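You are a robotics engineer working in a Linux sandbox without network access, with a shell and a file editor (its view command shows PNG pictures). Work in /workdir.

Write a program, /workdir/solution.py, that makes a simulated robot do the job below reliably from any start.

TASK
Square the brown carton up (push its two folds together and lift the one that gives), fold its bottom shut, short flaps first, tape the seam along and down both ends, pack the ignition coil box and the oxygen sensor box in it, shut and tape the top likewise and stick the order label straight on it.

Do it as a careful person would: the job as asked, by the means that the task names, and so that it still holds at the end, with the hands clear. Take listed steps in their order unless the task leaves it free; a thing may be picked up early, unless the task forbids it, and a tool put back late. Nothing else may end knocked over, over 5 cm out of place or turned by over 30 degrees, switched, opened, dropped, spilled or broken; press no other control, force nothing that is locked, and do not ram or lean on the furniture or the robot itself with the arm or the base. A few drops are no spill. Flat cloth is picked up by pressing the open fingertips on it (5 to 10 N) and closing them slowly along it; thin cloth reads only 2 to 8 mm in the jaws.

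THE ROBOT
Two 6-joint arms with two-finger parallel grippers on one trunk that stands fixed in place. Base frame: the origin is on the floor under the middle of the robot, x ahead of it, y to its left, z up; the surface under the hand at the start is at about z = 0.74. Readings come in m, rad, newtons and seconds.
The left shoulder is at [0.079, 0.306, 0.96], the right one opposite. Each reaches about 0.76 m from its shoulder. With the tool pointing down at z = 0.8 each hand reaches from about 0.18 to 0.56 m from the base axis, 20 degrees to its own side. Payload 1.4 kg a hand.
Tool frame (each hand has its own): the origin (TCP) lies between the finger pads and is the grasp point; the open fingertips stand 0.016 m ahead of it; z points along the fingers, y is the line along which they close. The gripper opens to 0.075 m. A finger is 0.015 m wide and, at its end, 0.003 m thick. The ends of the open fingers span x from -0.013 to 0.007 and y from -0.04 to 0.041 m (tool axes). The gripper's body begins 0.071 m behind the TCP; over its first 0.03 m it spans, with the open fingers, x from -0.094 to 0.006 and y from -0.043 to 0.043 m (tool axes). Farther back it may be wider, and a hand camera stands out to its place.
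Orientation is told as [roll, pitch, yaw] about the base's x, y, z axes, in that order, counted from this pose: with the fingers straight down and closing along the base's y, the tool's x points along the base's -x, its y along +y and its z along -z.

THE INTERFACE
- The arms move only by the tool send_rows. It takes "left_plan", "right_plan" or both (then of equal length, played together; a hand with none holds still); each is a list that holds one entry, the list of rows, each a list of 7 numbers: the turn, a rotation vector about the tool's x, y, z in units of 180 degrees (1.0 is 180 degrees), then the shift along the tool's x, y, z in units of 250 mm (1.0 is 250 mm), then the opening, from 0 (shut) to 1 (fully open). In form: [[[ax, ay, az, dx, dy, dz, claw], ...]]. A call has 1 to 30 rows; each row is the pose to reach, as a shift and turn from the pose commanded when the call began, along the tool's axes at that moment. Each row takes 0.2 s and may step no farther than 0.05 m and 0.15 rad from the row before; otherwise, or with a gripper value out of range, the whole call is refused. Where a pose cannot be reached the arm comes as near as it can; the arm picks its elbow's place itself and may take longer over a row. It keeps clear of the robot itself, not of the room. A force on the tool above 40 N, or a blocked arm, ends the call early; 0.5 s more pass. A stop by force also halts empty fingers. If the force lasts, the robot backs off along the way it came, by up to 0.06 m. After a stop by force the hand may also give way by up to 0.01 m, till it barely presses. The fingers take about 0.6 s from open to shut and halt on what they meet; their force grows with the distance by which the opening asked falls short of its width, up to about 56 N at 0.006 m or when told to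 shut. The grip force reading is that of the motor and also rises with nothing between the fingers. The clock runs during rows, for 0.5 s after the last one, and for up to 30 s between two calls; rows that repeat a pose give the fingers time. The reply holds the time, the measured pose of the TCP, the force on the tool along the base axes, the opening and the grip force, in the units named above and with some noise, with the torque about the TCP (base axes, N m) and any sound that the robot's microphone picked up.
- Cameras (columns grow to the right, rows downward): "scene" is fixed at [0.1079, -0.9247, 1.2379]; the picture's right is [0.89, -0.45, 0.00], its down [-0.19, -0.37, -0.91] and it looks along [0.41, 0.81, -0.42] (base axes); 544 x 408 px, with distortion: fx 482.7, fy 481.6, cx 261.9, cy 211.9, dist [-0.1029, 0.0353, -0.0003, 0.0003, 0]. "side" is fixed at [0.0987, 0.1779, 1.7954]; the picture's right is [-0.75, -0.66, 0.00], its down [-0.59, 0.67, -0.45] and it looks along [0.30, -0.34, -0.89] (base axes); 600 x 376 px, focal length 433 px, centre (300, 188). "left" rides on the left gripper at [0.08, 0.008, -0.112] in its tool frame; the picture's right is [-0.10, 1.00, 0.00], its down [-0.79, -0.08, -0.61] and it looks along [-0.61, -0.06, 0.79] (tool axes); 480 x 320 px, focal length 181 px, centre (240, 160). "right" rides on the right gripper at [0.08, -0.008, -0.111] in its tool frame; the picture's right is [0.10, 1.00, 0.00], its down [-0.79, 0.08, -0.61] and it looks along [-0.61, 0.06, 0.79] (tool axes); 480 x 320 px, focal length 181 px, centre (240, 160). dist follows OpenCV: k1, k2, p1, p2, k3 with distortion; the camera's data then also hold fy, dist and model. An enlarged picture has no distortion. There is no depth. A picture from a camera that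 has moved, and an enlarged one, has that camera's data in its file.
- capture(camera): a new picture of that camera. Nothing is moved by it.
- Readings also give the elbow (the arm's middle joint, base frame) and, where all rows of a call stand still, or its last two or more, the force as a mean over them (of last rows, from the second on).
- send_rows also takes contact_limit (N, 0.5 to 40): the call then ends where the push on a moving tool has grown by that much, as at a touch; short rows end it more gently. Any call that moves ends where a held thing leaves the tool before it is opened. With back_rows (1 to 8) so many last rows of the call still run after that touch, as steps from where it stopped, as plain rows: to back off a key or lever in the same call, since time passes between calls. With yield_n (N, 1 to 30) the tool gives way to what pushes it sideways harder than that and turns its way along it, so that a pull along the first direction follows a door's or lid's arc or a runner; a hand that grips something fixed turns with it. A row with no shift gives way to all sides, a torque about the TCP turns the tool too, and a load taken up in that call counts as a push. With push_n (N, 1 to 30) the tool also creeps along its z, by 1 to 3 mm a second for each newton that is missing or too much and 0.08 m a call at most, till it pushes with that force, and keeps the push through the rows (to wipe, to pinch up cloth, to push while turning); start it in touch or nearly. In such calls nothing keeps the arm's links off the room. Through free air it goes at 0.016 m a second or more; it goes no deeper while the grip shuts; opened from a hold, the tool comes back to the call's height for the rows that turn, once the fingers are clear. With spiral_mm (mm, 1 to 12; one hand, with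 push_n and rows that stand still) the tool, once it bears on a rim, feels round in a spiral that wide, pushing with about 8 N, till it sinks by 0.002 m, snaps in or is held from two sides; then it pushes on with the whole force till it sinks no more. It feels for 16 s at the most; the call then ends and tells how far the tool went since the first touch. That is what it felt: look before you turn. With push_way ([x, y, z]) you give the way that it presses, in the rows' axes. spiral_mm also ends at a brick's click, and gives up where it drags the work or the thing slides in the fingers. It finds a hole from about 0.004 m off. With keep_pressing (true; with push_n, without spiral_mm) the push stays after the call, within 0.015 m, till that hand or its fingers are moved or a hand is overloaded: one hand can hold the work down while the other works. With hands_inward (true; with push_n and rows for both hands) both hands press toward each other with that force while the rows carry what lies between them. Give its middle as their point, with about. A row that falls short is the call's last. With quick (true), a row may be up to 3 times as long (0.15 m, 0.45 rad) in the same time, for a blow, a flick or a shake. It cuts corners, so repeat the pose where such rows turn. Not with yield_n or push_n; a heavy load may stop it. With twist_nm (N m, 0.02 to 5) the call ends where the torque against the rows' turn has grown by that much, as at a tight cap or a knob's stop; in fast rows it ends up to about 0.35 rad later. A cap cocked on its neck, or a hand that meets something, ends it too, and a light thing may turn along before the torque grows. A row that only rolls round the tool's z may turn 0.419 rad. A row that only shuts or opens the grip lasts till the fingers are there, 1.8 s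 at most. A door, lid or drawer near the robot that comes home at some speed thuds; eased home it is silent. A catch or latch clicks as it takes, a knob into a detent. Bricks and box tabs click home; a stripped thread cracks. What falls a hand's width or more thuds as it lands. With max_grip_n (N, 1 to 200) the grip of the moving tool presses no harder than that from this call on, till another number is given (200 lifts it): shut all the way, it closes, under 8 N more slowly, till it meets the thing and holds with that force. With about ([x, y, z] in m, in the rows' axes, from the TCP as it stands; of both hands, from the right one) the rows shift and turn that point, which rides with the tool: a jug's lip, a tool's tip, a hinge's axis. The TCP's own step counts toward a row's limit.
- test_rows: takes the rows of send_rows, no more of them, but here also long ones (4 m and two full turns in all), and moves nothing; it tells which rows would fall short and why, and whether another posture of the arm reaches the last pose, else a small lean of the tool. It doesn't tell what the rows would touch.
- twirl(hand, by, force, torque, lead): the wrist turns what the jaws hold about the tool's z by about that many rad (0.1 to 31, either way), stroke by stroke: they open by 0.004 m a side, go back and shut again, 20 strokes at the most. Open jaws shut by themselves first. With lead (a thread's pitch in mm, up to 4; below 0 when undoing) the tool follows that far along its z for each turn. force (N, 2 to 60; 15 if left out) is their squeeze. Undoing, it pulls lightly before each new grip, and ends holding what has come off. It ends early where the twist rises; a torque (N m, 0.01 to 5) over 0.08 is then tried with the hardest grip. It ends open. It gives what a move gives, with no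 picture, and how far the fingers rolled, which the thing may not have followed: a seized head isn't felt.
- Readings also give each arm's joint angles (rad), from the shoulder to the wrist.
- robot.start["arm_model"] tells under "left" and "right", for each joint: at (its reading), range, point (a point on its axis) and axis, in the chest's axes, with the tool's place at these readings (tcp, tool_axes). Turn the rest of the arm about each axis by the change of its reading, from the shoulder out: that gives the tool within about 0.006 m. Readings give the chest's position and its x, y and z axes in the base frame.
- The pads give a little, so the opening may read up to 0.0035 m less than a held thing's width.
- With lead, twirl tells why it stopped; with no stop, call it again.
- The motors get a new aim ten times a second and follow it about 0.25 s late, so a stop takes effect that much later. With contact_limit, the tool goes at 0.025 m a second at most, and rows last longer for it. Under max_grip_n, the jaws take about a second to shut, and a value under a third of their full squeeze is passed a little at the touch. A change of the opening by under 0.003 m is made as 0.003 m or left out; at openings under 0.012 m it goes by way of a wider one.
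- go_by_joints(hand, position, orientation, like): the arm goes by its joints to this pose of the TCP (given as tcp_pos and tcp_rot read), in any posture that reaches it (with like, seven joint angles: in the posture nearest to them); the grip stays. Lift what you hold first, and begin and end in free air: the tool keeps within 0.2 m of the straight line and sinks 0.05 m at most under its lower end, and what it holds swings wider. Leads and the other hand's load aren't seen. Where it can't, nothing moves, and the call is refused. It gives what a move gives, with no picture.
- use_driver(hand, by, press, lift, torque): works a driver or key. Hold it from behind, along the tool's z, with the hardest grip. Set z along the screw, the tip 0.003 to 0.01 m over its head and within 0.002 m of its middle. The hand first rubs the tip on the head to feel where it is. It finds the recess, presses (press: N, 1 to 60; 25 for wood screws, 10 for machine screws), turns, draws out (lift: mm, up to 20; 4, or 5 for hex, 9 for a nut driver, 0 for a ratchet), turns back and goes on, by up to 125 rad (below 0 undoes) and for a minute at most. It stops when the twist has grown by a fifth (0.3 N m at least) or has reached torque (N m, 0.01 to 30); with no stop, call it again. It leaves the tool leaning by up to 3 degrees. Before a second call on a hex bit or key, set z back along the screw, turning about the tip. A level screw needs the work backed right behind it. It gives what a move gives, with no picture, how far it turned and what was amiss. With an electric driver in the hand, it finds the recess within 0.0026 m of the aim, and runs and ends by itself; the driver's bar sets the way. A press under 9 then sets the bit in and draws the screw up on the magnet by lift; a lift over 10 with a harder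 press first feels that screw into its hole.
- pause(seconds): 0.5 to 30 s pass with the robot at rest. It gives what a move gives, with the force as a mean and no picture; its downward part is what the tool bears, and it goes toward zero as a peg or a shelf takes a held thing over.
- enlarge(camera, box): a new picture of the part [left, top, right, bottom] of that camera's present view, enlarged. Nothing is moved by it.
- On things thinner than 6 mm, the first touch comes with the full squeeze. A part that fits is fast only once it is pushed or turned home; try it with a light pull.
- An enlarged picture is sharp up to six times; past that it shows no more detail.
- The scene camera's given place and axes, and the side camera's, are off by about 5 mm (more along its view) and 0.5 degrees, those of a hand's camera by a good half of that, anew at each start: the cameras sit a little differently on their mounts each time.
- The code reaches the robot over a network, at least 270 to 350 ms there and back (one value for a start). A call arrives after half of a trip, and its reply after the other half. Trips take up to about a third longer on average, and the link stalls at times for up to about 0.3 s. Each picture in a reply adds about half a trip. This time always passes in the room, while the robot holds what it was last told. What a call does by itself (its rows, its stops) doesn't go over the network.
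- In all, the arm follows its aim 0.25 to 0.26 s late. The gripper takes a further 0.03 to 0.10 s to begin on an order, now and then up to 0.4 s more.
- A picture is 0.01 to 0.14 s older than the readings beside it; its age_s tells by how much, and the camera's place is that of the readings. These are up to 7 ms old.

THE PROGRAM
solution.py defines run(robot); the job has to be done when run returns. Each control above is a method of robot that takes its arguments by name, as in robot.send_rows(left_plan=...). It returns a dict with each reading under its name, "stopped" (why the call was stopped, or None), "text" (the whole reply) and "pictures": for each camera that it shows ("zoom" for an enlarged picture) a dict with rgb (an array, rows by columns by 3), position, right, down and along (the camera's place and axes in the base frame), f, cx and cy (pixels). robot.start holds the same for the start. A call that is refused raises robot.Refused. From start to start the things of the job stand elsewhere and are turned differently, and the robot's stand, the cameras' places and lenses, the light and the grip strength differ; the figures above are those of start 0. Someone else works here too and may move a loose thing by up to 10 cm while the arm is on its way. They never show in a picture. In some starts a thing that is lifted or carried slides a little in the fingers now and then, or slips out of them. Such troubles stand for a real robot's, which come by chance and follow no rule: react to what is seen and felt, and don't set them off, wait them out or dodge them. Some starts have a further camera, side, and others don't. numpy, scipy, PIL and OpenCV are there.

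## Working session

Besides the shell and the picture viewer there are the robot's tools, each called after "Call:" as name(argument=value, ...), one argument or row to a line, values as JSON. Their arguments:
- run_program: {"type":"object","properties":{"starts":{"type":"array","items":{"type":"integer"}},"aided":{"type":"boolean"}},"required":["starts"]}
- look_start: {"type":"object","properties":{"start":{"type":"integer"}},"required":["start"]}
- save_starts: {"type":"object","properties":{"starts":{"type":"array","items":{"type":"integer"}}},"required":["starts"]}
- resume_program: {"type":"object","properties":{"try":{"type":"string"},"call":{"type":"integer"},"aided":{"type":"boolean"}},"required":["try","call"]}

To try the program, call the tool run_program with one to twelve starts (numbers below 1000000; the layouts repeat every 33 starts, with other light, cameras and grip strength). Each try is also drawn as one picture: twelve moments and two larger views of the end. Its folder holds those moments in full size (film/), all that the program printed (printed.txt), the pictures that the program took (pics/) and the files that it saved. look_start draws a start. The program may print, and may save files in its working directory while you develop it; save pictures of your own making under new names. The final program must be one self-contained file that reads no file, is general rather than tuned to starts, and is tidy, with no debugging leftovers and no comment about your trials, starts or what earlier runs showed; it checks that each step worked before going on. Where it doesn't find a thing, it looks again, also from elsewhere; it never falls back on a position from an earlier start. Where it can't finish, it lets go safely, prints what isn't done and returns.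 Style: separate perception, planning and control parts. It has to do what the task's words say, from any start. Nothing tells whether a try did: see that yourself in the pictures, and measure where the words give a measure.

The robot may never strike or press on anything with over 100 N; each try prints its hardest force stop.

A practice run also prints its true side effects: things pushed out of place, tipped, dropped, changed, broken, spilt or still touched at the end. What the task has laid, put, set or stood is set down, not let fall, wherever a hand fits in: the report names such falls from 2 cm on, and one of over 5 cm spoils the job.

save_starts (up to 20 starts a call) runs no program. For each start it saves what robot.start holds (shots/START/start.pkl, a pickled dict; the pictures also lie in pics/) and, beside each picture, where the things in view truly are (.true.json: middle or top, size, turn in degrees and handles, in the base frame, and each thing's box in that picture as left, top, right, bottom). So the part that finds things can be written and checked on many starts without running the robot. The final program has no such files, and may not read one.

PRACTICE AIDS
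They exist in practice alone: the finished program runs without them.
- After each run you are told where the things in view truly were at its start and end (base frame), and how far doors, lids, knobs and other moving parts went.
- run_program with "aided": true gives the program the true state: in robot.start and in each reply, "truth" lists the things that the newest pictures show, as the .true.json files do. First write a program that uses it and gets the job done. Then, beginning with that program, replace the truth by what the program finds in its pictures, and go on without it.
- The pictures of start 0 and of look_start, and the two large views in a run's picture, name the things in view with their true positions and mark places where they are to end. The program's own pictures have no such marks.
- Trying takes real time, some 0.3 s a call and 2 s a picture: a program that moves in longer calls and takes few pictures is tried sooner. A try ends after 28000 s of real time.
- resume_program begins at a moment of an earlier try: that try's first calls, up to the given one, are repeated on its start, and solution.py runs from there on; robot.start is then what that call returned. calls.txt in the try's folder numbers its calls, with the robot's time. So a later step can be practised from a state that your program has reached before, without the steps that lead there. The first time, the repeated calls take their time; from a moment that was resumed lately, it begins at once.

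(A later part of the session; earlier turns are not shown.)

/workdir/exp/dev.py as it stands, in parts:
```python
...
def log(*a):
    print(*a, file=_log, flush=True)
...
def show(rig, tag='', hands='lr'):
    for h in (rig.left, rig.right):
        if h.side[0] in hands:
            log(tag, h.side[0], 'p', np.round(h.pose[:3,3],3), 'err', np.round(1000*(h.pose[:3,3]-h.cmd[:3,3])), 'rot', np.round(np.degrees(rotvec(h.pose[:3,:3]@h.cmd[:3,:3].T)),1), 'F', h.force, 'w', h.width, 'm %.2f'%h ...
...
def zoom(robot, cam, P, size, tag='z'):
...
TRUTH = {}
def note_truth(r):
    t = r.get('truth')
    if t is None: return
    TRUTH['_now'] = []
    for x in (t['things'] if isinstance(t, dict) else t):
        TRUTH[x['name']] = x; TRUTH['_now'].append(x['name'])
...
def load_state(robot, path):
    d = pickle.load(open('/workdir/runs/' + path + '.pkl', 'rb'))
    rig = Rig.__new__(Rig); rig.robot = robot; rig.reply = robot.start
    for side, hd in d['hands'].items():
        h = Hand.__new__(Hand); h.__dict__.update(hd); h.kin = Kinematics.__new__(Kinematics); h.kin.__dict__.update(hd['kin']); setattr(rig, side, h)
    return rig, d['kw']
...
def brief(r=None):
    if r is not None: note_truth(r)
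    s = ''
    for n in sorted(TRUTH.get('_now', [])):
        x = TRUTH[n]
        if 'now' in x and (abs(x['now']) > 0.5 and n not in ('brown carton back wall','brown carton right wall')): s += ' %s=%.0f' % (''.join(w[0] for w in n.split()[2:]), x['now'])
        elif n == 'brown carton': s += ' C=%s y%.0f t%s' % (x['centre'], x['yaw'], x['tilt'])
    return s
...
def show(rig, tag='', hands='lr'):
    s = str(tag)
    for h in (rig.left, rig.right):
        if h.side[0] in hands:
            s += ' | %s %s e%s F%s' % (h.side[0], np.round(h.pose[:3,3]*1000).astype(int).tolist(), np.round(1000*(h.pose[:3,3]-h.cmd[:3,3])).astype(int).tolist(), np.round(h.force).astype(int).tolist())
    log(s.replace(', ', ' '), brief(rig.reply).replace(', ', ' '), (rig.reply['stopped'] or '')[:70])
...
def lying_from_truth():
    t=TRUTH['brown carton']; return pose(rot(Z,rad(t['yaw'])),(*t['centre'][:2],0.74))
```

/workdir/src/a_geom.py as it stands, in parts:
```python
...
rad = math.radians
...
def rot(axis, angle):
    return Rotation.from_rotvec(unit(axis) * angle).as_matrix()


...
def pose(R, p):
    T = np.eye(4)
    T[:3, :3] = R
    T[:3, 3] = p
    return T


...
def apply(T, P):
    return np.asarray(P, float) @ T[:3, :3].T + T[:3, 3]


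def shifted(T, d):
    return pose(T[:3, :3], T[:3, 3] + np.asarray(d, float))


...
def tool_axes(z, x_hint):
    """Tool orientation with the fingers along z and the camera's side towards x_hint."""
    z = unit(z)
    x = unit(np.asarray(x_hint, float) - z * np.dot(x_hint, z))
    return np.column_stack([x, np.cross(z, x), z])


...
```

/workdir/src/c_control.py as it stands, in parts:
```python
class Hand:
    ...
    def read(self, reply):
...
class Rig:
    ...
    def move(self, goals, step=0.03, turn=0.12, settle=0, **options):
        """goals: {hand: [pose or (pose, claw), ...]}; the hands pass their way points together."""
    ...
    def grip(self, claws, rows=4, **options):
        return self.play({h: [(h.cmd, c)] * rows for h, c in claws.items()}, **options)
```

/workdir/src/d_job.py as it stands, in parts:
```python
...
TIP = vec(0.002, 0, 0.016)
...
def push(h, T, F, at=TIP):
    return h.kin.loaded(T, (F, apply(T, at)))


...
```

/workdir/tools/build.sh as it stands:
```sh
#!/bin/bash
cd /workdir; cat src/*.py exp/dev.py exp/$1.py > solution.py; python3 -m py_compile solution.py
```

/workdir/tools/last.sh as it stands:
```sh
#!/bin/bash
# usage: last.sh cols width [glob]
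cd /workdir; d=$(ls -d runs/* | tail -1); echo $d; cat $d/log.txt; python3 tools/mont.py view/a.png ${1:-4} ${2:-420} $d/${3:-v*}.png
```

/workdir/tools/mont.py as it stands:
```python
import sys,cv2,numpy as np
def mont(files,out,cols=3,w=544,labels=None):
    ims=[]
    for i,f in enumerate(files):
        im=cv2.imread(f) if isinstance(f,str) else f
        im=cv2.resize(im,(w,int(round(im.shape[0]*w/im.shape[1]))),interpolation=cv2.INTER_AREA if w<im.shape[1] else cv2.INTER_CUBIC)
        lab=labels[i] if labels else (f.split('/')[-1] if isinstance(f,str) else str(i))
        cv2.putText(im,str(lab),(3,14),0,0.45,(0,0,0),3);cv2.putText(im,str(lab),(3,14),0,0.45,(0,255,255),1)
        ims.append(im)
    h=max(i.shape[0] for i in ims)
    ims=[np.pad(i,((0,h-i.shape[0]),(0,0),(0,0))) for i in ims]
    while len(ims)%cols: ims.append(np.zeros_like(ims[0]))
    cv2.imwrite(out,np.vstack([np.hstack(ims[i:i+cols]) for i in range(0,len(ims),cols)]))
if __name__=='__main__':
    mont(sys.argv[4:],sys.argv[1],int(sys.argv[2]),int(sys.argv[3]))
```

```bash
cd /workdir && tools/last.sh 4 400 | tail -n +6
```

```text
lift | l [430 -66 768] e[9 87 -42] F[1 18 7] | r [415 -413 776] e[29 -117 -19] F[0 -22 -1]  C=[0.427 -0.162 0.747] y-93 t3 lw=2 
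up | l [433 -40 763] e[5 12 6] F[0 6 4] | r [425 -234 889] e[3 -4 3] F[-1 -1 0]  C=[0.431 -0.124 0.821] y-96 t45 lw=46 
up | l [434 -42 764] e[6 11 6] F[-1 4 2] | r [434 -222 863] e[5 -2 7] F[0 1 0]  C=[0.436 -0.124 0.822] y-93 t46 lw=37 
up | l [431 2 774] e[-2 3 -12] F[3 -2 -3] | r [431 -202 854] e[3 -3 2] F[3 -2 0]  C=[0.431 -0.09 0.822] y-91 t41 lw=37 
up | l [432 84 817] e[-3 -2 -6] F[-1 1 0] | r [429 -181 846] e[2 -3 1] F[2 -1 -1]  C=[0.429 0.002 0.785] y-89 t23 fbf=1 lw=38 
up | l [431 86 817] e[-3 0 -6] F[0 0 0] | r [430 -166 837] e[3 -6 6] F[-1 -2 0]  C=[0.429 0.004 0.788] y-88 t26 fbf=1 lw=39 
free | l [431 86 817] e[-3 0 -6] F[-1 0 -1] | r [430 -308 930] e[1 0 -3] F[-1 1 -2]  C=[0.435 -0.001 0.742] y-84 t0 fbf=1 lw=27 
    T:  C=[0.435, -0.001, 0.742] y-84 t0 fbf=1 lw=27
STATE lying time 87.0
```

```bash
cd /workdir
cat > exp/e9.py <<'E'
def run(robot):
    rig,kw=load_state(robot,'019_start13/atW'); L,R=rig.left,rig.right
    zoom(robot,'side',(.42,-.2,.8),0.5)
    L.claw=R.claw=0; first=True
    for tl_,mode,hz,F in ((32,'c',9,10),(32,'c',6,10),(32,'c',12,10),(32,'c',9,6),(22,'c',9,10),(40,'c',9,10),(32,'v',14,10),(32,'v',20,10),(32,'v',14,16),(32,'c',6,18),(32,'c',12,18)):
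        C=lying_from_truth(); ex,ey=C[:3,0],C[:3,1]
        def at(x,y,z): return apply(C,(x,y,z))
        def ori(t,f): return rot(ex,rad(f))@tool_axes(-Z*math.cos(rad(t))+ex*math.sin(rad(t)),-ey)
        oL,oR=ori(tl_,3),ori(-22,3)
        def tp(o,p,f=TIP): return pose(o,p-o@f)
        w=0 if mode=='c' else hz/1000
        PL=tp(oL,at(-.117,0,.022)); PR=tp(oR,at(.27,0,.02)) if mode=='c' else tp(oR,at(.235,0,.03),TIP+Y*w/2)
        rig.move({L:[shifted(PL,Z*.02),PL] if first else [PL],R:[(shifted(PR,Z*.02),w/.075),PR]}); first=False
        for h in(L,R): rig.move({h:[shifted(h.cmd,(0,0,-.04))]},contact_limit=4)
        TL=shifted(L.pose,ex*.006); z0=R.pose[2,3]
        if mode=='c':
            TR=shifted(R.pose,Z*(hz-2.2)/1000)
            rig.move({L:[push(L,TL,-3*Z)],R:[shifted(TR,Z*.004),shifted(TR,-ex*.005)]},step=.004)
            TR=shifted(TR,-ex*.02)
            for k in range(2):
                rig.move({R:[shifted(R.cmd,Z*(TR[2,3]-R.pose[2,3]))]},settle=1)
            TR[2,3]=R.cmd[2,3]
            rig.move({R:[push(R,TR,-2*ex)]},step=.006)
        else:
            TR=shifted(R.pose,-ex*.0)
            rig.move({L:[push(L,TL,-3*Z)],R:[push(R,TR,-1.5*Z)]},step=.006)
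            log('V not general')
        z1=R.pose[2,3]
        rig.move({L:[push(L,TL,-3*Z+.85*F*ex)],R:[push(R,TR,-F*ex)]},step=.01); a=TRUTH['brown carton left wall']['now']; note_truth(rig.reply); a=TRUTH['brown carton left wall']['now']
        z2=R.pose[2,3]
        rig.move({R:[shifted(R.cmd,Z*.025)]},step=.004); show(rig,'%s %s %s %s h %.1f %.1f a %.1f'%(tl_,mode,hz,F,(z1-z0)*1000+2.2,(z2-z0)*1000+2.2,a))
        rig.move({L:[TL],R:[shifted(TR,Z*.02+ex*.005),shifted(TR,ex*.03)]},step=.01)
        rig.move({L:[shifted(TL,-ex*.02),shifted(TL,-ex*.02+Z*.02)],R:[shifted(TR,ex*.03+Z*.02)]},step=.015); note_truth(rig.reply); log('      ',brief())
E
python3 - <<'E'
s=open('exp/e9.py').read()
s=s.replace("PL=tp(oL,at(-.117,0,.022)); PR=tp(oR,at(.27,0,.02)) if mode=='c' else tp(oR,at(.235,0,.03),TIP+Y*w/2)","PL=tp(oL,at(-.117,0,.022)); PR=tp(oR,at(.27,0,.02)) if mode=='c' else tp(oR,at(.237,0,.03),TIP+Y*.0175)")
s=s.replace("R:[(shifted(PR,Z*.02),w/.075),PR]}","R:[(shifted(PR,Z*.02),(.035 if w else 0)/.075),PR]}")
s=s.replace("""            TR=shifted(R.pose,-ex*.0)
            rig.move({L:[push(L,TL,-3*Z)],R:[push(R,TR,-1.5*Z)]},step=.006)
            log('V not general')
""","""            TR=tp(oR,at(.25,0,.014+apply(R.pose,TIP-Y*.0205)[2]-.74),TIP+Y*w/2); TR=shifted(TR,-ex*0.012)
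            rig.move({L:[push(L,TL,-3*Z)],R:[(shifted(TR,ex*.022+Z*.003),w/.075)]},step=.004,settle=3)
            rig.move({R:[push(R,TR,-2*Z-3*ex)]},step=.005)
""")
open('exp/e9.py','w').write(s)
E
tools/build.sh e9 && python3 tools/dry.py 13 019_start13/atW
```

```text
dry ok 116 calls 181 s
```

```bash
cd /workdir && ls -R src exp tools && cat src/a_geom.py
```

```text
exp:
dev.py
e1.py
e2.py
e3.py
e4.py
e5.py
e6.py
e7.py
e8.py
e9.py

src:
a_geom.py
c_control.py
d_job.py

tools:
build.sh
dry.py
gunsearch.py
kin.py
last.sh
lay.py
mont.py
pinchsearch.py
util.py
import math
import numpy as np
import cv2
from scipy.spatial.transform import Rotation
from scipy.optimize import least_squares

DOWN = np.diag([-1.0, 1.0, -1.0])
X, Y, Z = np.eye(3)
rad = math.radians


def vec(*a):
    return np.array(a, float)


def unit(v):
    v = np.asarray(v, float)
    return v / np.linalg.norm(v)


def rot(axis, angle):
    return Rotation.from_rotvec(unit(axis) * angle).as_matrix()


def rotvec(R):
    return Rotation.from_matrix(R).as_rotvec()


def from_rotvec(v):
    return Rotation.from_rotvec(v).as_matrix()


def wrap(a, period=2 * math.pi):
    return (a + period / 2) % period - period / 2


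def pose(R, p):
    T = np.eye(4)
    T[:3, :3] = R
    T[:3, 3] = p
    return T


def inv(T):
    return pose(T[:3, :3].T, -T[:3, :3].T @ T[:3, 3])


def apply(T, P):
    return np.asarray(P, float) @ T[:3, :3].T + T[:3, 3]


def shifted(T, d):
    return pose(T[:3, :3], T[:3, 3] + np.asarray(d, float))


def blend(A, B, s):
    R = A[:3, :3] @ from_rotvec(s * rotvec(A[:3, :3].T @ B[:3, :3]))
    return pose(R, A[:3, 3] * (1 - s) + B[:3, 3] * s)


def gap(A, B):
    return (np.linalg.norm(A[:3, 3] - B[:3, 3]),
            np.linalg.norm(rotvec(A[:3, :3].T @ B[:3, :3])))


def tool_axes(z, x_hint):
    """Tool orientation with the fingers along z and the camera's side towards x_hint."""
    z = unit(z)
    x = unit(np.asarray(x_hint, float) - z * np.dot(x_hint, z))
    return np.column_stack([x, np.cross(z, x), z])


def from_rpy(rpy):
    return Rotation.from_euler('xyz', rpy).as_matrix() @ DOWN


def to_rpy(R):
    return Rotation.from_matrix(R @ DOWN.T).as_euler('xyz')


class Kinematics:
    """Closed-form kinematics of one arm; its measures come from the robot's own arm model."""
    USED = [0, 1, 3, 4, 5, 6]

    def __init__(self, model, chest):
        at = np.array(model['at'])[self.USED]
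        point = np.array(model['point'])[self.USED] + chest
        self.range = np.array(model['range'])[self.USED]
        self.mirror = float(np.sign(model['axis'][0][2]))
        self.base = vec(point[0][0], point[0][1], point[1][2])
        self.offset = np.linalg.norm((point[1] - point[0])[:2])
        self.upper = np.linalg.norm(point[2] - point[1])
        self.fore = np.linalg.norm(point[3] - point[2])
        plane = rot(Z, self.mirror * at[0])
        fore = plane.T @ (point[3] - point[2])
        self.fore_angle = math.atan2(fore[0], fore[2]) - at[1] - at[2]
        pitch = at[1] + at[2] + at[3]
        link = plane @ vec(math.sin(pitch), 0, math.cos(pitch))
        self.link = float(np.dot(point[4] - point[3], link))
        centre = point[3] + link * self.link
        self.tool = np.array(model['tool_axes']) @ (np.array(model['tcp']) + chest - centre)

    def chain(self, q):
        """Shoulder, elbow, wrist and wrist centre, and the tool's pose."""
        plane = rot(Z, self.mirror * q[0])
        points = [self.base + plane[:, 0] * self.offset]
        pitch = q[1] + q[2] + q[3]
        for length, a in ((self.upper, q[1]), (self.fore, q[1] + q[2] + self.fore_angle), (self.link, pitch)):
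            points.append(points[-1] + length * plane @ vec(math.sin(a), 0, math.cos(a)))
        R = (plane @ rot(Y, pitch - math.pi) @ rot(X, -self.mirror * (q[4] - math.pi / 2))
             @ DOWN @ rot(Z, self.mirror * q[5]))
        return points, pose(R, points[-1] + R @ self.tool)

    def fk(self, q):
        return self.chain(q)[1]

    def ik(self, T):
        """Joint angles for a tool pose, and their least distance from a limit (below 0: out of reach)."""
        R = T[:3, :3]
        w = T[:3, 3] - R @ self.tool - self.base
        yaw = math.atan2(w[1], w[0])
        c, s = math.cos(yaw), math.sin(yaw)
        M = np.array([[c, s, 0], [-s, c, 0], [0, 0, 1]]) @ R
        zx, zy, zz = M[:, 2]
        bend = math.asin(max(-1, min(1, zy)))
        pitch = math.atan2(zx, zz) % (2 * math.pi)
        x0 = vec(math.cos(pitch), 0, -math.sin(pitch))
        roll = math.atan2(-np.dot(x0, M[:, 1]), np.dot(x0, M[:, 0]))
        r = math.hypot(w[0], w[1]) - self.offset - self.link * math.sin(pitch)
        h = w[2] - self.link * math.cos(pitch)
        d = math.hypot(r, h)
        cosine = (d * d - self.upper ** 2 - self.fore ** 2) / (2 * self.upper * self.fore)
        elbow = math.acos(max(-1, min(1, cosine)))
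        shoulder = math.atan2(r, h) - math.atan2(self.fore * math.sin(elbow), self.upper + self.fore * math.cos(elbow))
        q = vec(self.mirror * yaw, shoulder, elbow - self.fore_angle, 0, math.pi / 2 - self.mirror * bend, self.mirror * roll)
        q[3] = wrap(pitch - q[1] - q[2])
        margin = min(np.min(q - self.range[:, 0]), np.min(self.range[:, 1] - q))
        if cosine > 0.95:
            margin = min(margin, 5 * (0.99 - cosine))
        return q, float(margin)

    def jacobian(self, q):
        """Rows: the TCP's shift and turn for a small turn of each joint."""
        points, T = self.chain(q)
        plane = rot(Z, self.mirror * q[0])
        bend_axis = -self.mirror * plane @ rot(Y, q[1] + q[2] + q[3] - math.pi) @ X
        axes = [self.mirror * Z, plane[:, 1], plane[:, 1], plane[:, 1], bend_axis, self.mirror * T[:3, 2]]
        pivots = [self.base, *points, points[3]]
        return np.array([np.r_[np.cross(a, T[:3, 3] - p), a] for a, p in zip(axes, pivots)]).T

    STIFFNESS = vec(80, 80, 80, 10, 10, 10)

    def loaded(self, T, *loads):
        """The pose to command so that the soft arm stands at T while it exerts these (force, point) loads."""
        q = self.ik(T)[0]
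        wrench = sum((np.r_[f, np.cross(np.asarray(p) - T[:3, 3], f)] for f, p in loads), np.zeros(6))
        return self.fk(q + self.jacobian(q).T @ wrench / self.STIFFNESS)


SHELL = [((.085, 0, -.123), .025), ((-.09, .04, -.06), .012), ((-.09, -.04, -.06), .012), ((0, .04, -.075), .012),
         ((0, -.04, -.075), .012), ((-.044, 0, -.11), .032)]


def arm_spheres(kin, T):
    q, margin = kin.ik(T)
    p = kin.chain(q)[0]
    motor = rot(Z, kin.mirror * q[0]) @ rot(Y, q[1] + q[2] + q[3] - math.pi) @ X
    return [(apply(T, c), r) for c, r in SHELL] + [(p[2], .045), (p[3], .045), (p[3] + motor * .064, .035)]


def plate_distance(P):
    return np.linalg.norm(np.maximum(0, vec(P[0] - 0.17, abs(P[1]) - 0.43, P[2] - 0.856)))


def clearance(kin, T):
    S = arm_spheres(kin, T)
    return kin.ik(T)[1], min(plate_distance(c) - r for c, r in S), min(c[2] - r - .74 for c, r in S)
```

```bash
cd /workdir && cat src/c_control.py src/d_job.py exp/dev.py exp/e9.py
```

```text
class Hand:
    """What is known of one arm: its last order and its last readings."""

    def __init__(self, side, start):
        self.side = side
        self.kin = Kinematics(start['arm_model'][side], vec(*start['chest position']))
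        self.read(start)
        self.cmd = self.pose.copy()
        self.claw = min(1.0, self.width / 0.075)

    def read(self, reply):
        s = self.side
        if s + '_tcp_pos' not in reply:
            return
        self.pose = pose(from_rpy(reply[s + '_tcp_rot']), reply[s + '_tcp_pos'])
        self.q = np.array(reply[s + '_joint angles'])[Kinematics.USED]
        self.force = np.array(reply[s + '_ft_force'])
        self.width = reply[s + '_gripper_width']
        self.squeeze = reply[s + '_finger_force']


class Rig:
    """Turns poses into rows and keeps the hands' state."""

    def __init__(self, robot):
        self.robot = robot
        self.left, self.right = Hand('left', robot.start), Hand('right', robot.start)
        self.reply = robot.start

    def take(self, reply):
        self.reply = reply
        self.left.read(reply)
        self.right.read(reply)
        return reply

    def play(self, plans, **options):
        """plans: {hand: [(pose, claw), ...]}, one entry a row."""
        count = max(len(p) for p in plans.values())
        for first in range(0, count, 30):
            args, last = {}, {}
            for hand, plan in plans.items():
                plan = (plan + [plan[-1]] * count)[first:min(first + 30, count)]
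                back = inv(hand.cmd)
                rows = []
                for T, claw in plan:
                    if hand.kin.ik(T)[1] < 0:
                        raise RuntimeError('%s hand cannot reach %s %s' % (hand.side, T[:3, 3], hand.kin.ik(T)))
                    D = back @ T
                    rows.append([float(v) for v in (*(rotvec(D[:3, :3]) / math.pi), *(D[:3, 3] / 0.25), claw)])
                args[hand.side + '_plan'] = [rows]
                last[hand] = plan[-1]
            reply = self.take(self.robot.send_rows(**args, **options))
            for hand, (T, claw) in last.items():
                hand.cmd, hand.claw = (hand.pose.copy() if reply['stopped'] else T.copy()), claw
            if reply['stopped']:
                break
        return reply

    def move(self, goals, step=0.03, turn=0.12, settle=0, **options):
        """goals: {hand: [pose or (pose, claw), ...]}; the hands pass their way points together."""
        plans = {h: [] for h in goals}
        now = {h: (h.cmd, h.claw) for h in goals}
        for i in range(max(len(g) for g in goals.values())):
            nxt = {h: g[min(i, len(g) - 1)] for h, g in goals.items()}
            nxt = {h: g if isinstance(g, tuple) else (g, now[h][1]) for h, g in nxt.items()}
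            n = max(1, *(math.ceil(max(d / step, a / turn) - 1e-6) for d, a in (gap(now[h][0], nxt[h][0]) for h in goals)))
            for h in goals:
                (A, a), (B, b) = now[h], nxt[h]
                plans[h] += [(blend(A, B, k / n), a + (b - a) * k / n) for k in range(1, n + 1)]
            now = nxt
        for h in goals:
            plans[h] += [plans[h][-1]] * settle
        return self.play(plans, **options)

    def grip(self, claws, rows=4, **options):
        return self.play({h: [(h.cmd, c)] * rows for h, c in claws.items()}, **options)
TABLE = 0.74
TIP = vec(0.002, 0, 0.016)


GUN_ROLL = vec(0.035, 0.0075, 0)
GUN_ROLLER = vec(0.1415, -0.0505, 0)
GUN_WEIGHT = 4.7


def push(h, T, F, at=TIP):
    return h.kin.loaded(T, (F, apply(T, at)))


def gun_grasp(flip, t):
    return pose(tool_axes((math.sin(rad(t)), 0, -math.cos(rad(t))), X if flip else -X), (-0.055, -0.0125, 0))


def with_gun(h, G, g, *loads):
    return h.kin.loaded(G @ g, (Z * GUN_WEIGHT, apply(G, (0.02, 0, 0))), *loads)


def park_gun(rig, G):
    R = rig.right
    roll = apply(G, GUN_ROLL)
    Rp = rot(Z, rad(35))
    P = pose(Rp, vec(np.clip(roll[0], .42, .50), -.57, .769) - Rp @ GUN_ROLL)
    g = gun_grasp(0, 10)
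    R.claw = 1
    rig.move({R: joint_path(R, eased(R, shifted(G @ g, Z * .08))) + [shifted(G @ g, -Z * .004)]})
    rig.grip({R: 0}, max_grip_n=200)
    rig.move({R: [with_gun(R, shifted(G, Z * .025), g), with_gun(R, shifted(P, Z * .025), g), shifted(P @ g, -Z * .004)]}, step=.02)
    rig.grip({R: 1})
    rig.move({R: [eased(R, shifted(R.cmd, Z * .08))]})
    return P


def eased(h, T, want=0.08):
    """T, leaned away from the shoulder as far as is needed to reach it."""
    side = np.cross(unit((T[:3, 3] - h.kin.base) * (1, 1, 0)), Z)
    tries = [pose(rot(side, rad(a)) @ T[:3, :3], T[:3, 3]) for a in range(0, 70, 3)]
    return next((U for U in tries if h.kin.ik(U)[1] > want), T)


def item_grasp(flip, t):
    return pose(tool_axes((math.sin(rad(t)), 0, -math.cos(rad(t))), X if flip else -X), (0, 0, 0.006))


def move_item(rig, h, A, B, width):
    g = next(g for g in (item_grasp(f, s * t) for t in (0, 15, 30, 45) for s in (1, -1) for f in (0, 1)) if h.kin.ik(A @ g)[1] > .1)
    a = A @ g
    b = max((B @ pose(rot(Z, k * math.pi), 0) @ g for k in (0, 1)), key=lambda T: h.kin.ik(T)[1])
    h.claw = 1
    rig.move({h: joint_path(h, eased(h, shifted(a, Z * .08))) + [a]})
    rig.grip({h: 0}, max_grip_n=15); log('width', h.width)
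    rig.move({h: [eased(h, shifted(a, Z * .08))]})
    rig.move({h: joint_path(h, eased(h, shifted(b, Z * .08))) + [shifted(b, Z * .004)]}); show(rig, 'put', h.side[0])
    rig.grip({h: 1})
    rig.move({h: [eased(h, shifted(b, Z * .08))]})


def slide_carton(rig, C, W):
    L, R = rig.left, rig.right
    spot = {L: vec(-0.06, 0, 0.012), R: vec(0.19, 0, 0.012)}
    def at(h, F, dz=0):
        p = apply(F, spot[h]) + Z * dz
        out = unit((p - h.kin.base) * (1, 1, 0))
        o = tool_axes(-Z + out * max(.1, 3 * (np.linalg.norm((p - h.kin.base)[:2]) - .38)), -out)
        return pose(o, p - o @ TIP)
    L.claw = R.claw = 0
    rig.move({h: joint_path(h, at(h, C, .06)) + [at(h, C, .0)] for h in spot})
    rig.move({h: [push(h, at(h, C), -7 * Z)] for h in spot}, step=.01); show(rig, 'press')
    n = 8
    way = [blend(C, W, k / n) for k in range(n + 1)]
    rig.move({h: [push(h, at(h, F), -7 * Z + 3.5 * unit(at(h, F)[:3, 3] - at(h, E)[:3, 3])) for E, F in zip(way, way[1:])] for h in spot}, step=.008); show(rig, 'slid')
    rig.move({h: [at(h, W), at(h, W, .06)] for h in spot}, step=.015)


def square_up(rig, C):
    L, R = rig.left, rig.right
    ex, ey = C[:3, 0], C[:3, 1]
    def at(x, y, z): return apply(C, (x, y, z))
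    def ori(t, f): return rot(ex, rad(f)) @ tool_axes(-Z * math.cos(rad(t)) + ex * math.sin(rad(t)), -ey)
    oL, oR = ori(22, 5), ori(-5, 5)
    L.claw = R.claw = 0
    rig.move({L: joint_path(L, tip_pose(oL, at(-0.122, 0, 0.06))) + [tip_pose(oL, at(-0.122, 0, 0.025))],
              R: joint_path(R, tip_pose(oR, at(0.272, 0, 0.06))) + [tip_pose(oR, at(0.272, 0, 0.025))]}, max_grip_n=15)
    for h in (L, R):
        rig.move({h: [shifted(h.cmd, (0, 0, -0.04))]}, contact_limit=4); show(rig, 'down', h.side[0])
    TL = shifted(L.cmd, ex * 0.012); TR = shifted(R.cmd, -ex * 0.025 + Z * 0.002)
    rig.move({L: [push(L, TL, -3 * Z)], R: [TR]}, step=0.01)
    for F in (10, 25):
        rig.move({L: [push(L, TL, -3 * Z + 0.7 * F * ex)], R: [push(R, TR, -F * ex + Z * 0.5)]}, step=0.012); show(rig, F)
    tl, tr = apply(L.pose, TIP), apply(R.pose, TIP)
    mid = apply(inv(C), (tl + tr) / 2)
    C = shifted(C, ex * (mid[0] - 0.075))
    rig.move({R: [shifted(R.cmd, Z * 0.032)]}, step=0.004); show(rig, 'lift')
    floor = tr[2] - 0.002 - TABLE
    def right(th, depth, tilt, F, down, w=0.0):
        o = ori(-tilt, 10)
        if w == 0:
            tip = at(0.105 + 0.15 * math.cos(rad(th)), 0, floor + 0.15 * math.sin(rad(th))) + o[:, 2] * depth + ex * (0.003 + 0.25 * depth)
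        else:
            r = 0.15 - depth
            tip = at(0.108 + r * math.cos(rad(th)), 0, floor + r * math.sin(rad(th)))
        finger = TIP - Y * w / 2
        return push(R, pose(o, tip - o @ finger), -F * ex - down * Z, finger), w / 0.075
    def top(th, tilt, F, down):
        o = ori(-tilt, 10)
        finger = TIP + Y * 0.03
        tip = at(0.073 + 0.15 * math.cos(rad(th)), 0, floor + 0.005 + 0.15 * math.sin(rad(th)))
        return push(R, pose(o, tip - o @ finger), -F * ex - down * Z, finger), 0.8
    def left(tilt, F, back=0):
        o = ori(tilt, 5)
        return push(L, pose(o, at(-0.109 - back, mid[1], 0) * (1, 1, 0) + Z * (tl[2] + back * .4) - o @ TIP), F * ex - 2 * Z * (F > 0))
    way = (((20, .008, 5, 17, -1), (22, 14)), ((30, .010, 5, 12, -1), (25, 9)), ((45, .014, 10, 7, 0), (32, 5)), ((60, .020, 25, 4, 0.5), (40, 3)),
           ((75, .024, 40, 3, 1, .02), (45, 2)), ((90, .027, 45, 3, 1.5, .05), (50, 2)), ((105, .028, 45, 3, 2, .06), (52, 2)))
    rig.move({R: [right(*a) for a, b in way], L: [left(*b) for a, b in way]}, step=0.008); show(rig, 'up')
    rig.move({R: [top(115, 40, 1.5, 5)], L: [left(52, 2)]}, step=0.008); show(rig, 'up')
    rig.move({R: [top(125, 30, 0.5, 4)], L: [left(45, 0, .05)]}, step=0.008); show(rig, 'up')
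    rig.move({R: [top(135, 20, 0, 3)], L: [left(35, 0, .14)]}, step=0.008); show(rig, 'up')
    rig.move({R: [top(145, 12, 0, 2.5)]}, step=0.008); show(rig, 'up')
    rig.move({R: [top(th, 12, 0, 0) for th in (135, 120, 105, 90)]}, step=0.012)
    rig.move({R: [eased(R, shifted(R.cmd, Z * .03 + ex * .03))]}); show(rig, 'free')


def pinch_pose(c, psi, side, al, a0, beta, flat, out=0.0):
    ey = rot(Z, psi) @ Y; ex = rot(Z, psi) @ X; inward = -side * ey
    z = math.cos(beta) * (rot(ey, al + a0) @ ex) + math.sin(beta) * inward
    R = tool_axes(z, flat * inward)
    return pose(R, vec(*c) + side * ey * (0.105 + out) - R @ TIP)
import os, time, pickle, json
np.set_printoptions(precision=4, suppress=True, linewidth=200)
_log = open('log.txt', 'w')
def log(*a):
    print(*a, file=_log, flush=True)
_n = [0]
def keep(p, tag):
    _n[0] += 1
    name = 'v%03d_%s' % (_n[0], tag)
    cv2.imwrite(name + '.png', p['rgb'][:, :, ::-1])
    json.dump({k: (v.tolist() if hasattr(v, 'tolist') else v) for k, v in p.items() if k != 'rgb'}, open(name + '.json', 'w'))
    return p
def show(rig, tag='', hands='lr'):
    for h in (rig.left, rig.right):
        if h.side[0] in hands:
            log(tag, h.side[0], 'p', np.round(h.pose[:3,3],3), 'err', np.round(1000*(h.pose[:3,3]-h.cmd[:3,3])), 'rot', np.round(np.degrees(rotvec(h.pose[:3,:3]@h.cmd[:3,:3].T)),1), 'F', h.force, 'w', h.width, 'm %.2f'%h.kin.ik(h.cmd)[1], (rig.reply['stopped'] or '')[:90])
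_fixed = {}
def zoom(robot, cam, P, size, tag='z'):
    if cam in ('left','right'):
        p = robot.capture(camera=cam)['pictures'][cam]
    else:
        if cam not in _fixed:
            _fixed[cam] = robot.start['pictures'][cam] if cam in robot.start.get('pictures',{}) else robot.capture(camera=cam)['pictures'][cam]
        p = _fixed[cam]
    d = np.asarray(P) - p['position']; z = d @ p['along']
    u = p['f']*(d@p['right'])/z + p['cx']; v = p['f']*(d@p['down'])/z + p['cy']; r = p['f']*size/2/z
    H, W = p['rgb'].shape[:2]
    box = [int(max(0,u-r*W/H)), int(max(0,v-r)), int(min(W,u+r*W/H)), int(min(H,v+r))]
    r = robot.enlarge(camera=cam, box=box)
    note_truth(r)
    return keep(r['pictures']['zoom'], tag)
TRUTH = {}
def note_truth(r):
    t = r.get('truth')
    if t is None: return
    TRUTH['_now'] = []
    for x in (t['things'] if isinstance(t, dict) else t):
        TRUTH[x['name']] = x; TRUTH['_now'].append(x['name'])
def angles(r=None, tag=''):
    if r is not None: note_truth(r)
    s = ''
    for n in sorted(TRUTH.get('_now', [])):
        x = TRUTH[n]
        if 'now' in x: s += ' %s=%.0f' % (''.join(w[0] for w in n.split()[2:]), x['now'])
        elif n == 'brown carton': s += ' C=%s yaw %.0f tilt %s' % (x['centre'], x['yaw'], x['tilt'])
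    log(tag, '   T:', s)
def save_state(rig, name, **kw):
    pickle.dump(dict(hands={h.side: dict(h.__dict__) | {'kin': h.kin.__dict__} for h in (rig.left, rig.right)}, kw=kw), open(name + '.pkl', 'wb'))
    log('STATE', name, 'time', rig.reply.get('time_s'))
def load_state(robot, path):
    d = pickle.load(open('/workdir/runs/' + path + '.pkl', 'rb'))
    rig = Rig.__new__(Rig); rig.robot = robot; rig.reply = robot.start
    for side, hd in d['hands'].items():
        h = Hand.__new__(Hand); h.__dict__.update(hd); h.kin = Kinematics.__new__(Kinematics); h.kin.__dict__.update(hd['kin']); setattr(rig, side, h)
    return rig, d['kw']
def tip_pose(R, tip, at=(-0.003, 0, 0.016)):
    return pose(R, np.asarray(tip) - R @ np.asarray(at))
def carton_from_truth():
    a, b = TRUTH['brown carton left wall'], TRUTH['brown carton inside']
    R = rot(Z, rad(b['yaw']))
    return pose(R, vec(*(np.array(a['centre']) + R @ vec(0.030, 0, 0))[:2], 0.74))
_rec = open('rec.pkl', 'wb')
_play = Rig.play
def _play2(self, plans, **o):
    r = _play(self, plans, **o)
    pickle.dump(dict(cmd={h.side: h.cmd for h in (self.left, self.right)}, moved=[h.side for h in plans], r={k: v for k, v in r.items() if k not in ('pictures', 'text')}), _rec); _rec.flush()
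    return r
Rig.play = _play2
def brief(r=None):
    if r is not None: note_truth(r)
    s = ''
    for n in sorted(TRUTH.get('_now', [])):
        x = TRUTH[n]
        if 'now' in x and (abs(x['now']) > 0.5 and n not in ('brown carton back wall','brown carton right wall')): s += ' %s=%.0f' % (''.join(w[0] for w in n.split()[2:]), x['now'])
        elif n == 'brown carton': s += ' C=%s y%.0f t%s' % (x['centre'], x['yaw'], x['tilt'])
    return s
def angles(r=None, tag=''): log(tag, '   T:', brief(r))
def show(rig, tag='', hands='lr'):
    s = str(tag)
    for h in (rig.left, rig.right):
        if h.side[0] in hands:
            s += ' | %s %s e%s F%s' % (h.side[0], np.round(h.pose[:3,3]*1000).astype(int).tolist(), np.round(1000*(h.pose[:3,3]-h.cmd[:3,3])).astype(int).tolist(), np.round(h.force).astype(int).tolist())
    log(s.replace(', ', ' '), brief(rig.reply).replace(', ', ' '), (rig.reply['stopped'] or '')[:70])
_play3 = Rig.play
def _play4(self, plans, **o):
    r = _play3(self, plans, **o)
    extra = [l for l in r['text'].split('\n') if not l.startswith(('left_','right_','chest','time_s','left joints','right joints','stopped in row','truth'))]
    if extra: log('   TEXT', str(extra)[:400])
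    return r
Rig.play = _play4
def gunpose(c,phi,s,z,lam):
    w=vec(math.cos(phi),math.sin(phi),0); u=np.cross(Z,w)
    gx=-Z*math.cos(lam)-u*math.sin(lam); R=np.column_stack([gx,np.cross(-w,gx),-w])
    return pose(R,vec(*c,z)+u*s-R@vec(.1415,-.0505,0))
def gun_truth():
    t=TRUTH.get('red tape gun'); return t and (t['centre'],t['yaw'],t['tilt'])
def joint_path(h,T,n=8):
    q0=h.kin.ik(h.cmd)[0]; q1=h.kin.ik(T)[0]
    return [h.kin.fk(q0+(q1-q0)*k/n) for k in range(1,n+1)]
def thing(n):
    t=TRUTH[n]; return pose(rot(Z,rad(t['yaw'])),t['centre'])
def lying_from_truth():
    t=TRUTH['brown carton']; return pose(rot(Z,rad(t['yaw'])),(*t['centre'][:2],0.74))
def run(robot):
    rig,kw=load_state(robot,'019_start13/atW'); L,R=rig.left,rig.right
    zoom(robot,'side',(.42,-.2,.8),0.5)
    L.claw=R.claw=0; first=True
    for tl_,mode,hz,F in ((32,'c',9,10),(32,'c',6,10),(32,'c',12,10),(32,'c',9,6),(22,'c',9,10),(40,'c',9,10),(32,'v',14,10),(32,'v',20,10),(32,'v',14,16),(32,'c',6,18),(32,'c',12,18)):
        C=lying_from_truth(); ex,ey=C[:3,0],C[:3,1]
        def at(x,y,z): return apply(C,(x,y,z))
        def ori(t,f): return rot(ex,rad(f))@tool_axes(-Z*math.cos(rad(t))+ex*math.sin(rad(t)),-ey)
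        oL,oR=ori(tl_,3),ori(-22,3)
        def tp(o,p,f=TIP): return pose(o,p-o@f)
        w=0 if mode=='c' else hz/1000
        PL=tp(oL,at(-.117,0,.022)); PR=tp(oR,at(.27,0,.02)) if mode=='c' else tp(oR,at(.237,0,.03),TIP+Y*.0175)
        rig.move({L:[shifted(PL,Z*.02),PL] if first else [PL],R:[(shifted(PR,Z*.02),(.035 if w else 0)/.075),PR]}); first=False
        for h in(L,R): rig.move({h:[shifted(h.cmd,(0,0,-.04))]},contact_limit=4)
        TL=shifted(L.pose,ex*.006); z0=R.pose[2,3]
        if mode=='c':
            TR=shifted(R.pose,Z*(hz-2.2)/1000)
            rig.move({L:[push(L,TL,-3*Z)],R:[shifted(TR,Z*.004),shifted(TR,-ex*.005)]},step=.004)
            TR=shifted(TR,-ex*.02)
            for k in range(2):
                rig.move({R:[shifted(R.cmd,Z*(TR[2,3]-R.pose[2,3]))]},settle=1)
            TR[2,3]=R.cmd[2,3]
            rig.move({R:[push(R,TR,-2*ex)]},step=.006)
        else:
            TR=tp(oR,at(.25,0,.014+apply(R.pose,TIP-Y*.0205)[2]-.74),TIP+Y*w/2); TR=shifted(TR,-ex*0.012)
            rig.move({L:[push(L,TL,-3*Z)],R:[(shifted(TR,ex*.022+Z*.003),w/.075)]},step=.004,settle=3)
            rig.move({R:[push(R,TR,-2*Z-3*ex)]},step=.005)
        z1=R.pose[2,3]
        rig.move({L:[push(L,TL,-3*Z+.85*F*ex)],R:[push(R,TR,-F*ex)]},step=.01); a=TRUTH['brown carton left wall']['now']; note_truth(rig.reply); a=TRUTH['brown carton left wall']['now']
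        z2=R.pose[2,3]
        rig.move({R:[shifted(R.cmd,Z*.025)]},step=.004); show(rig,'%s %s %s %s h %.1f %.1f a %.1f'%(tl_,mode,hz,F,(z1-z0)*1000+2.2,(z2-z0)*1000+2.2,a))
        rig.move({L:[TL],R:[shifted(TR,Z*.02+ex*.005),shifted(TR,ex*.03)]},step=.01)
        rig.move({L:[shifted(TL,-ex*.02),shifted(TL,-ex*.02+Z*.02)],R:[shifted(TR,ex*.03+Z*.02)]},step=.015); note_truth(rig.reply); log('      ',brief())
```

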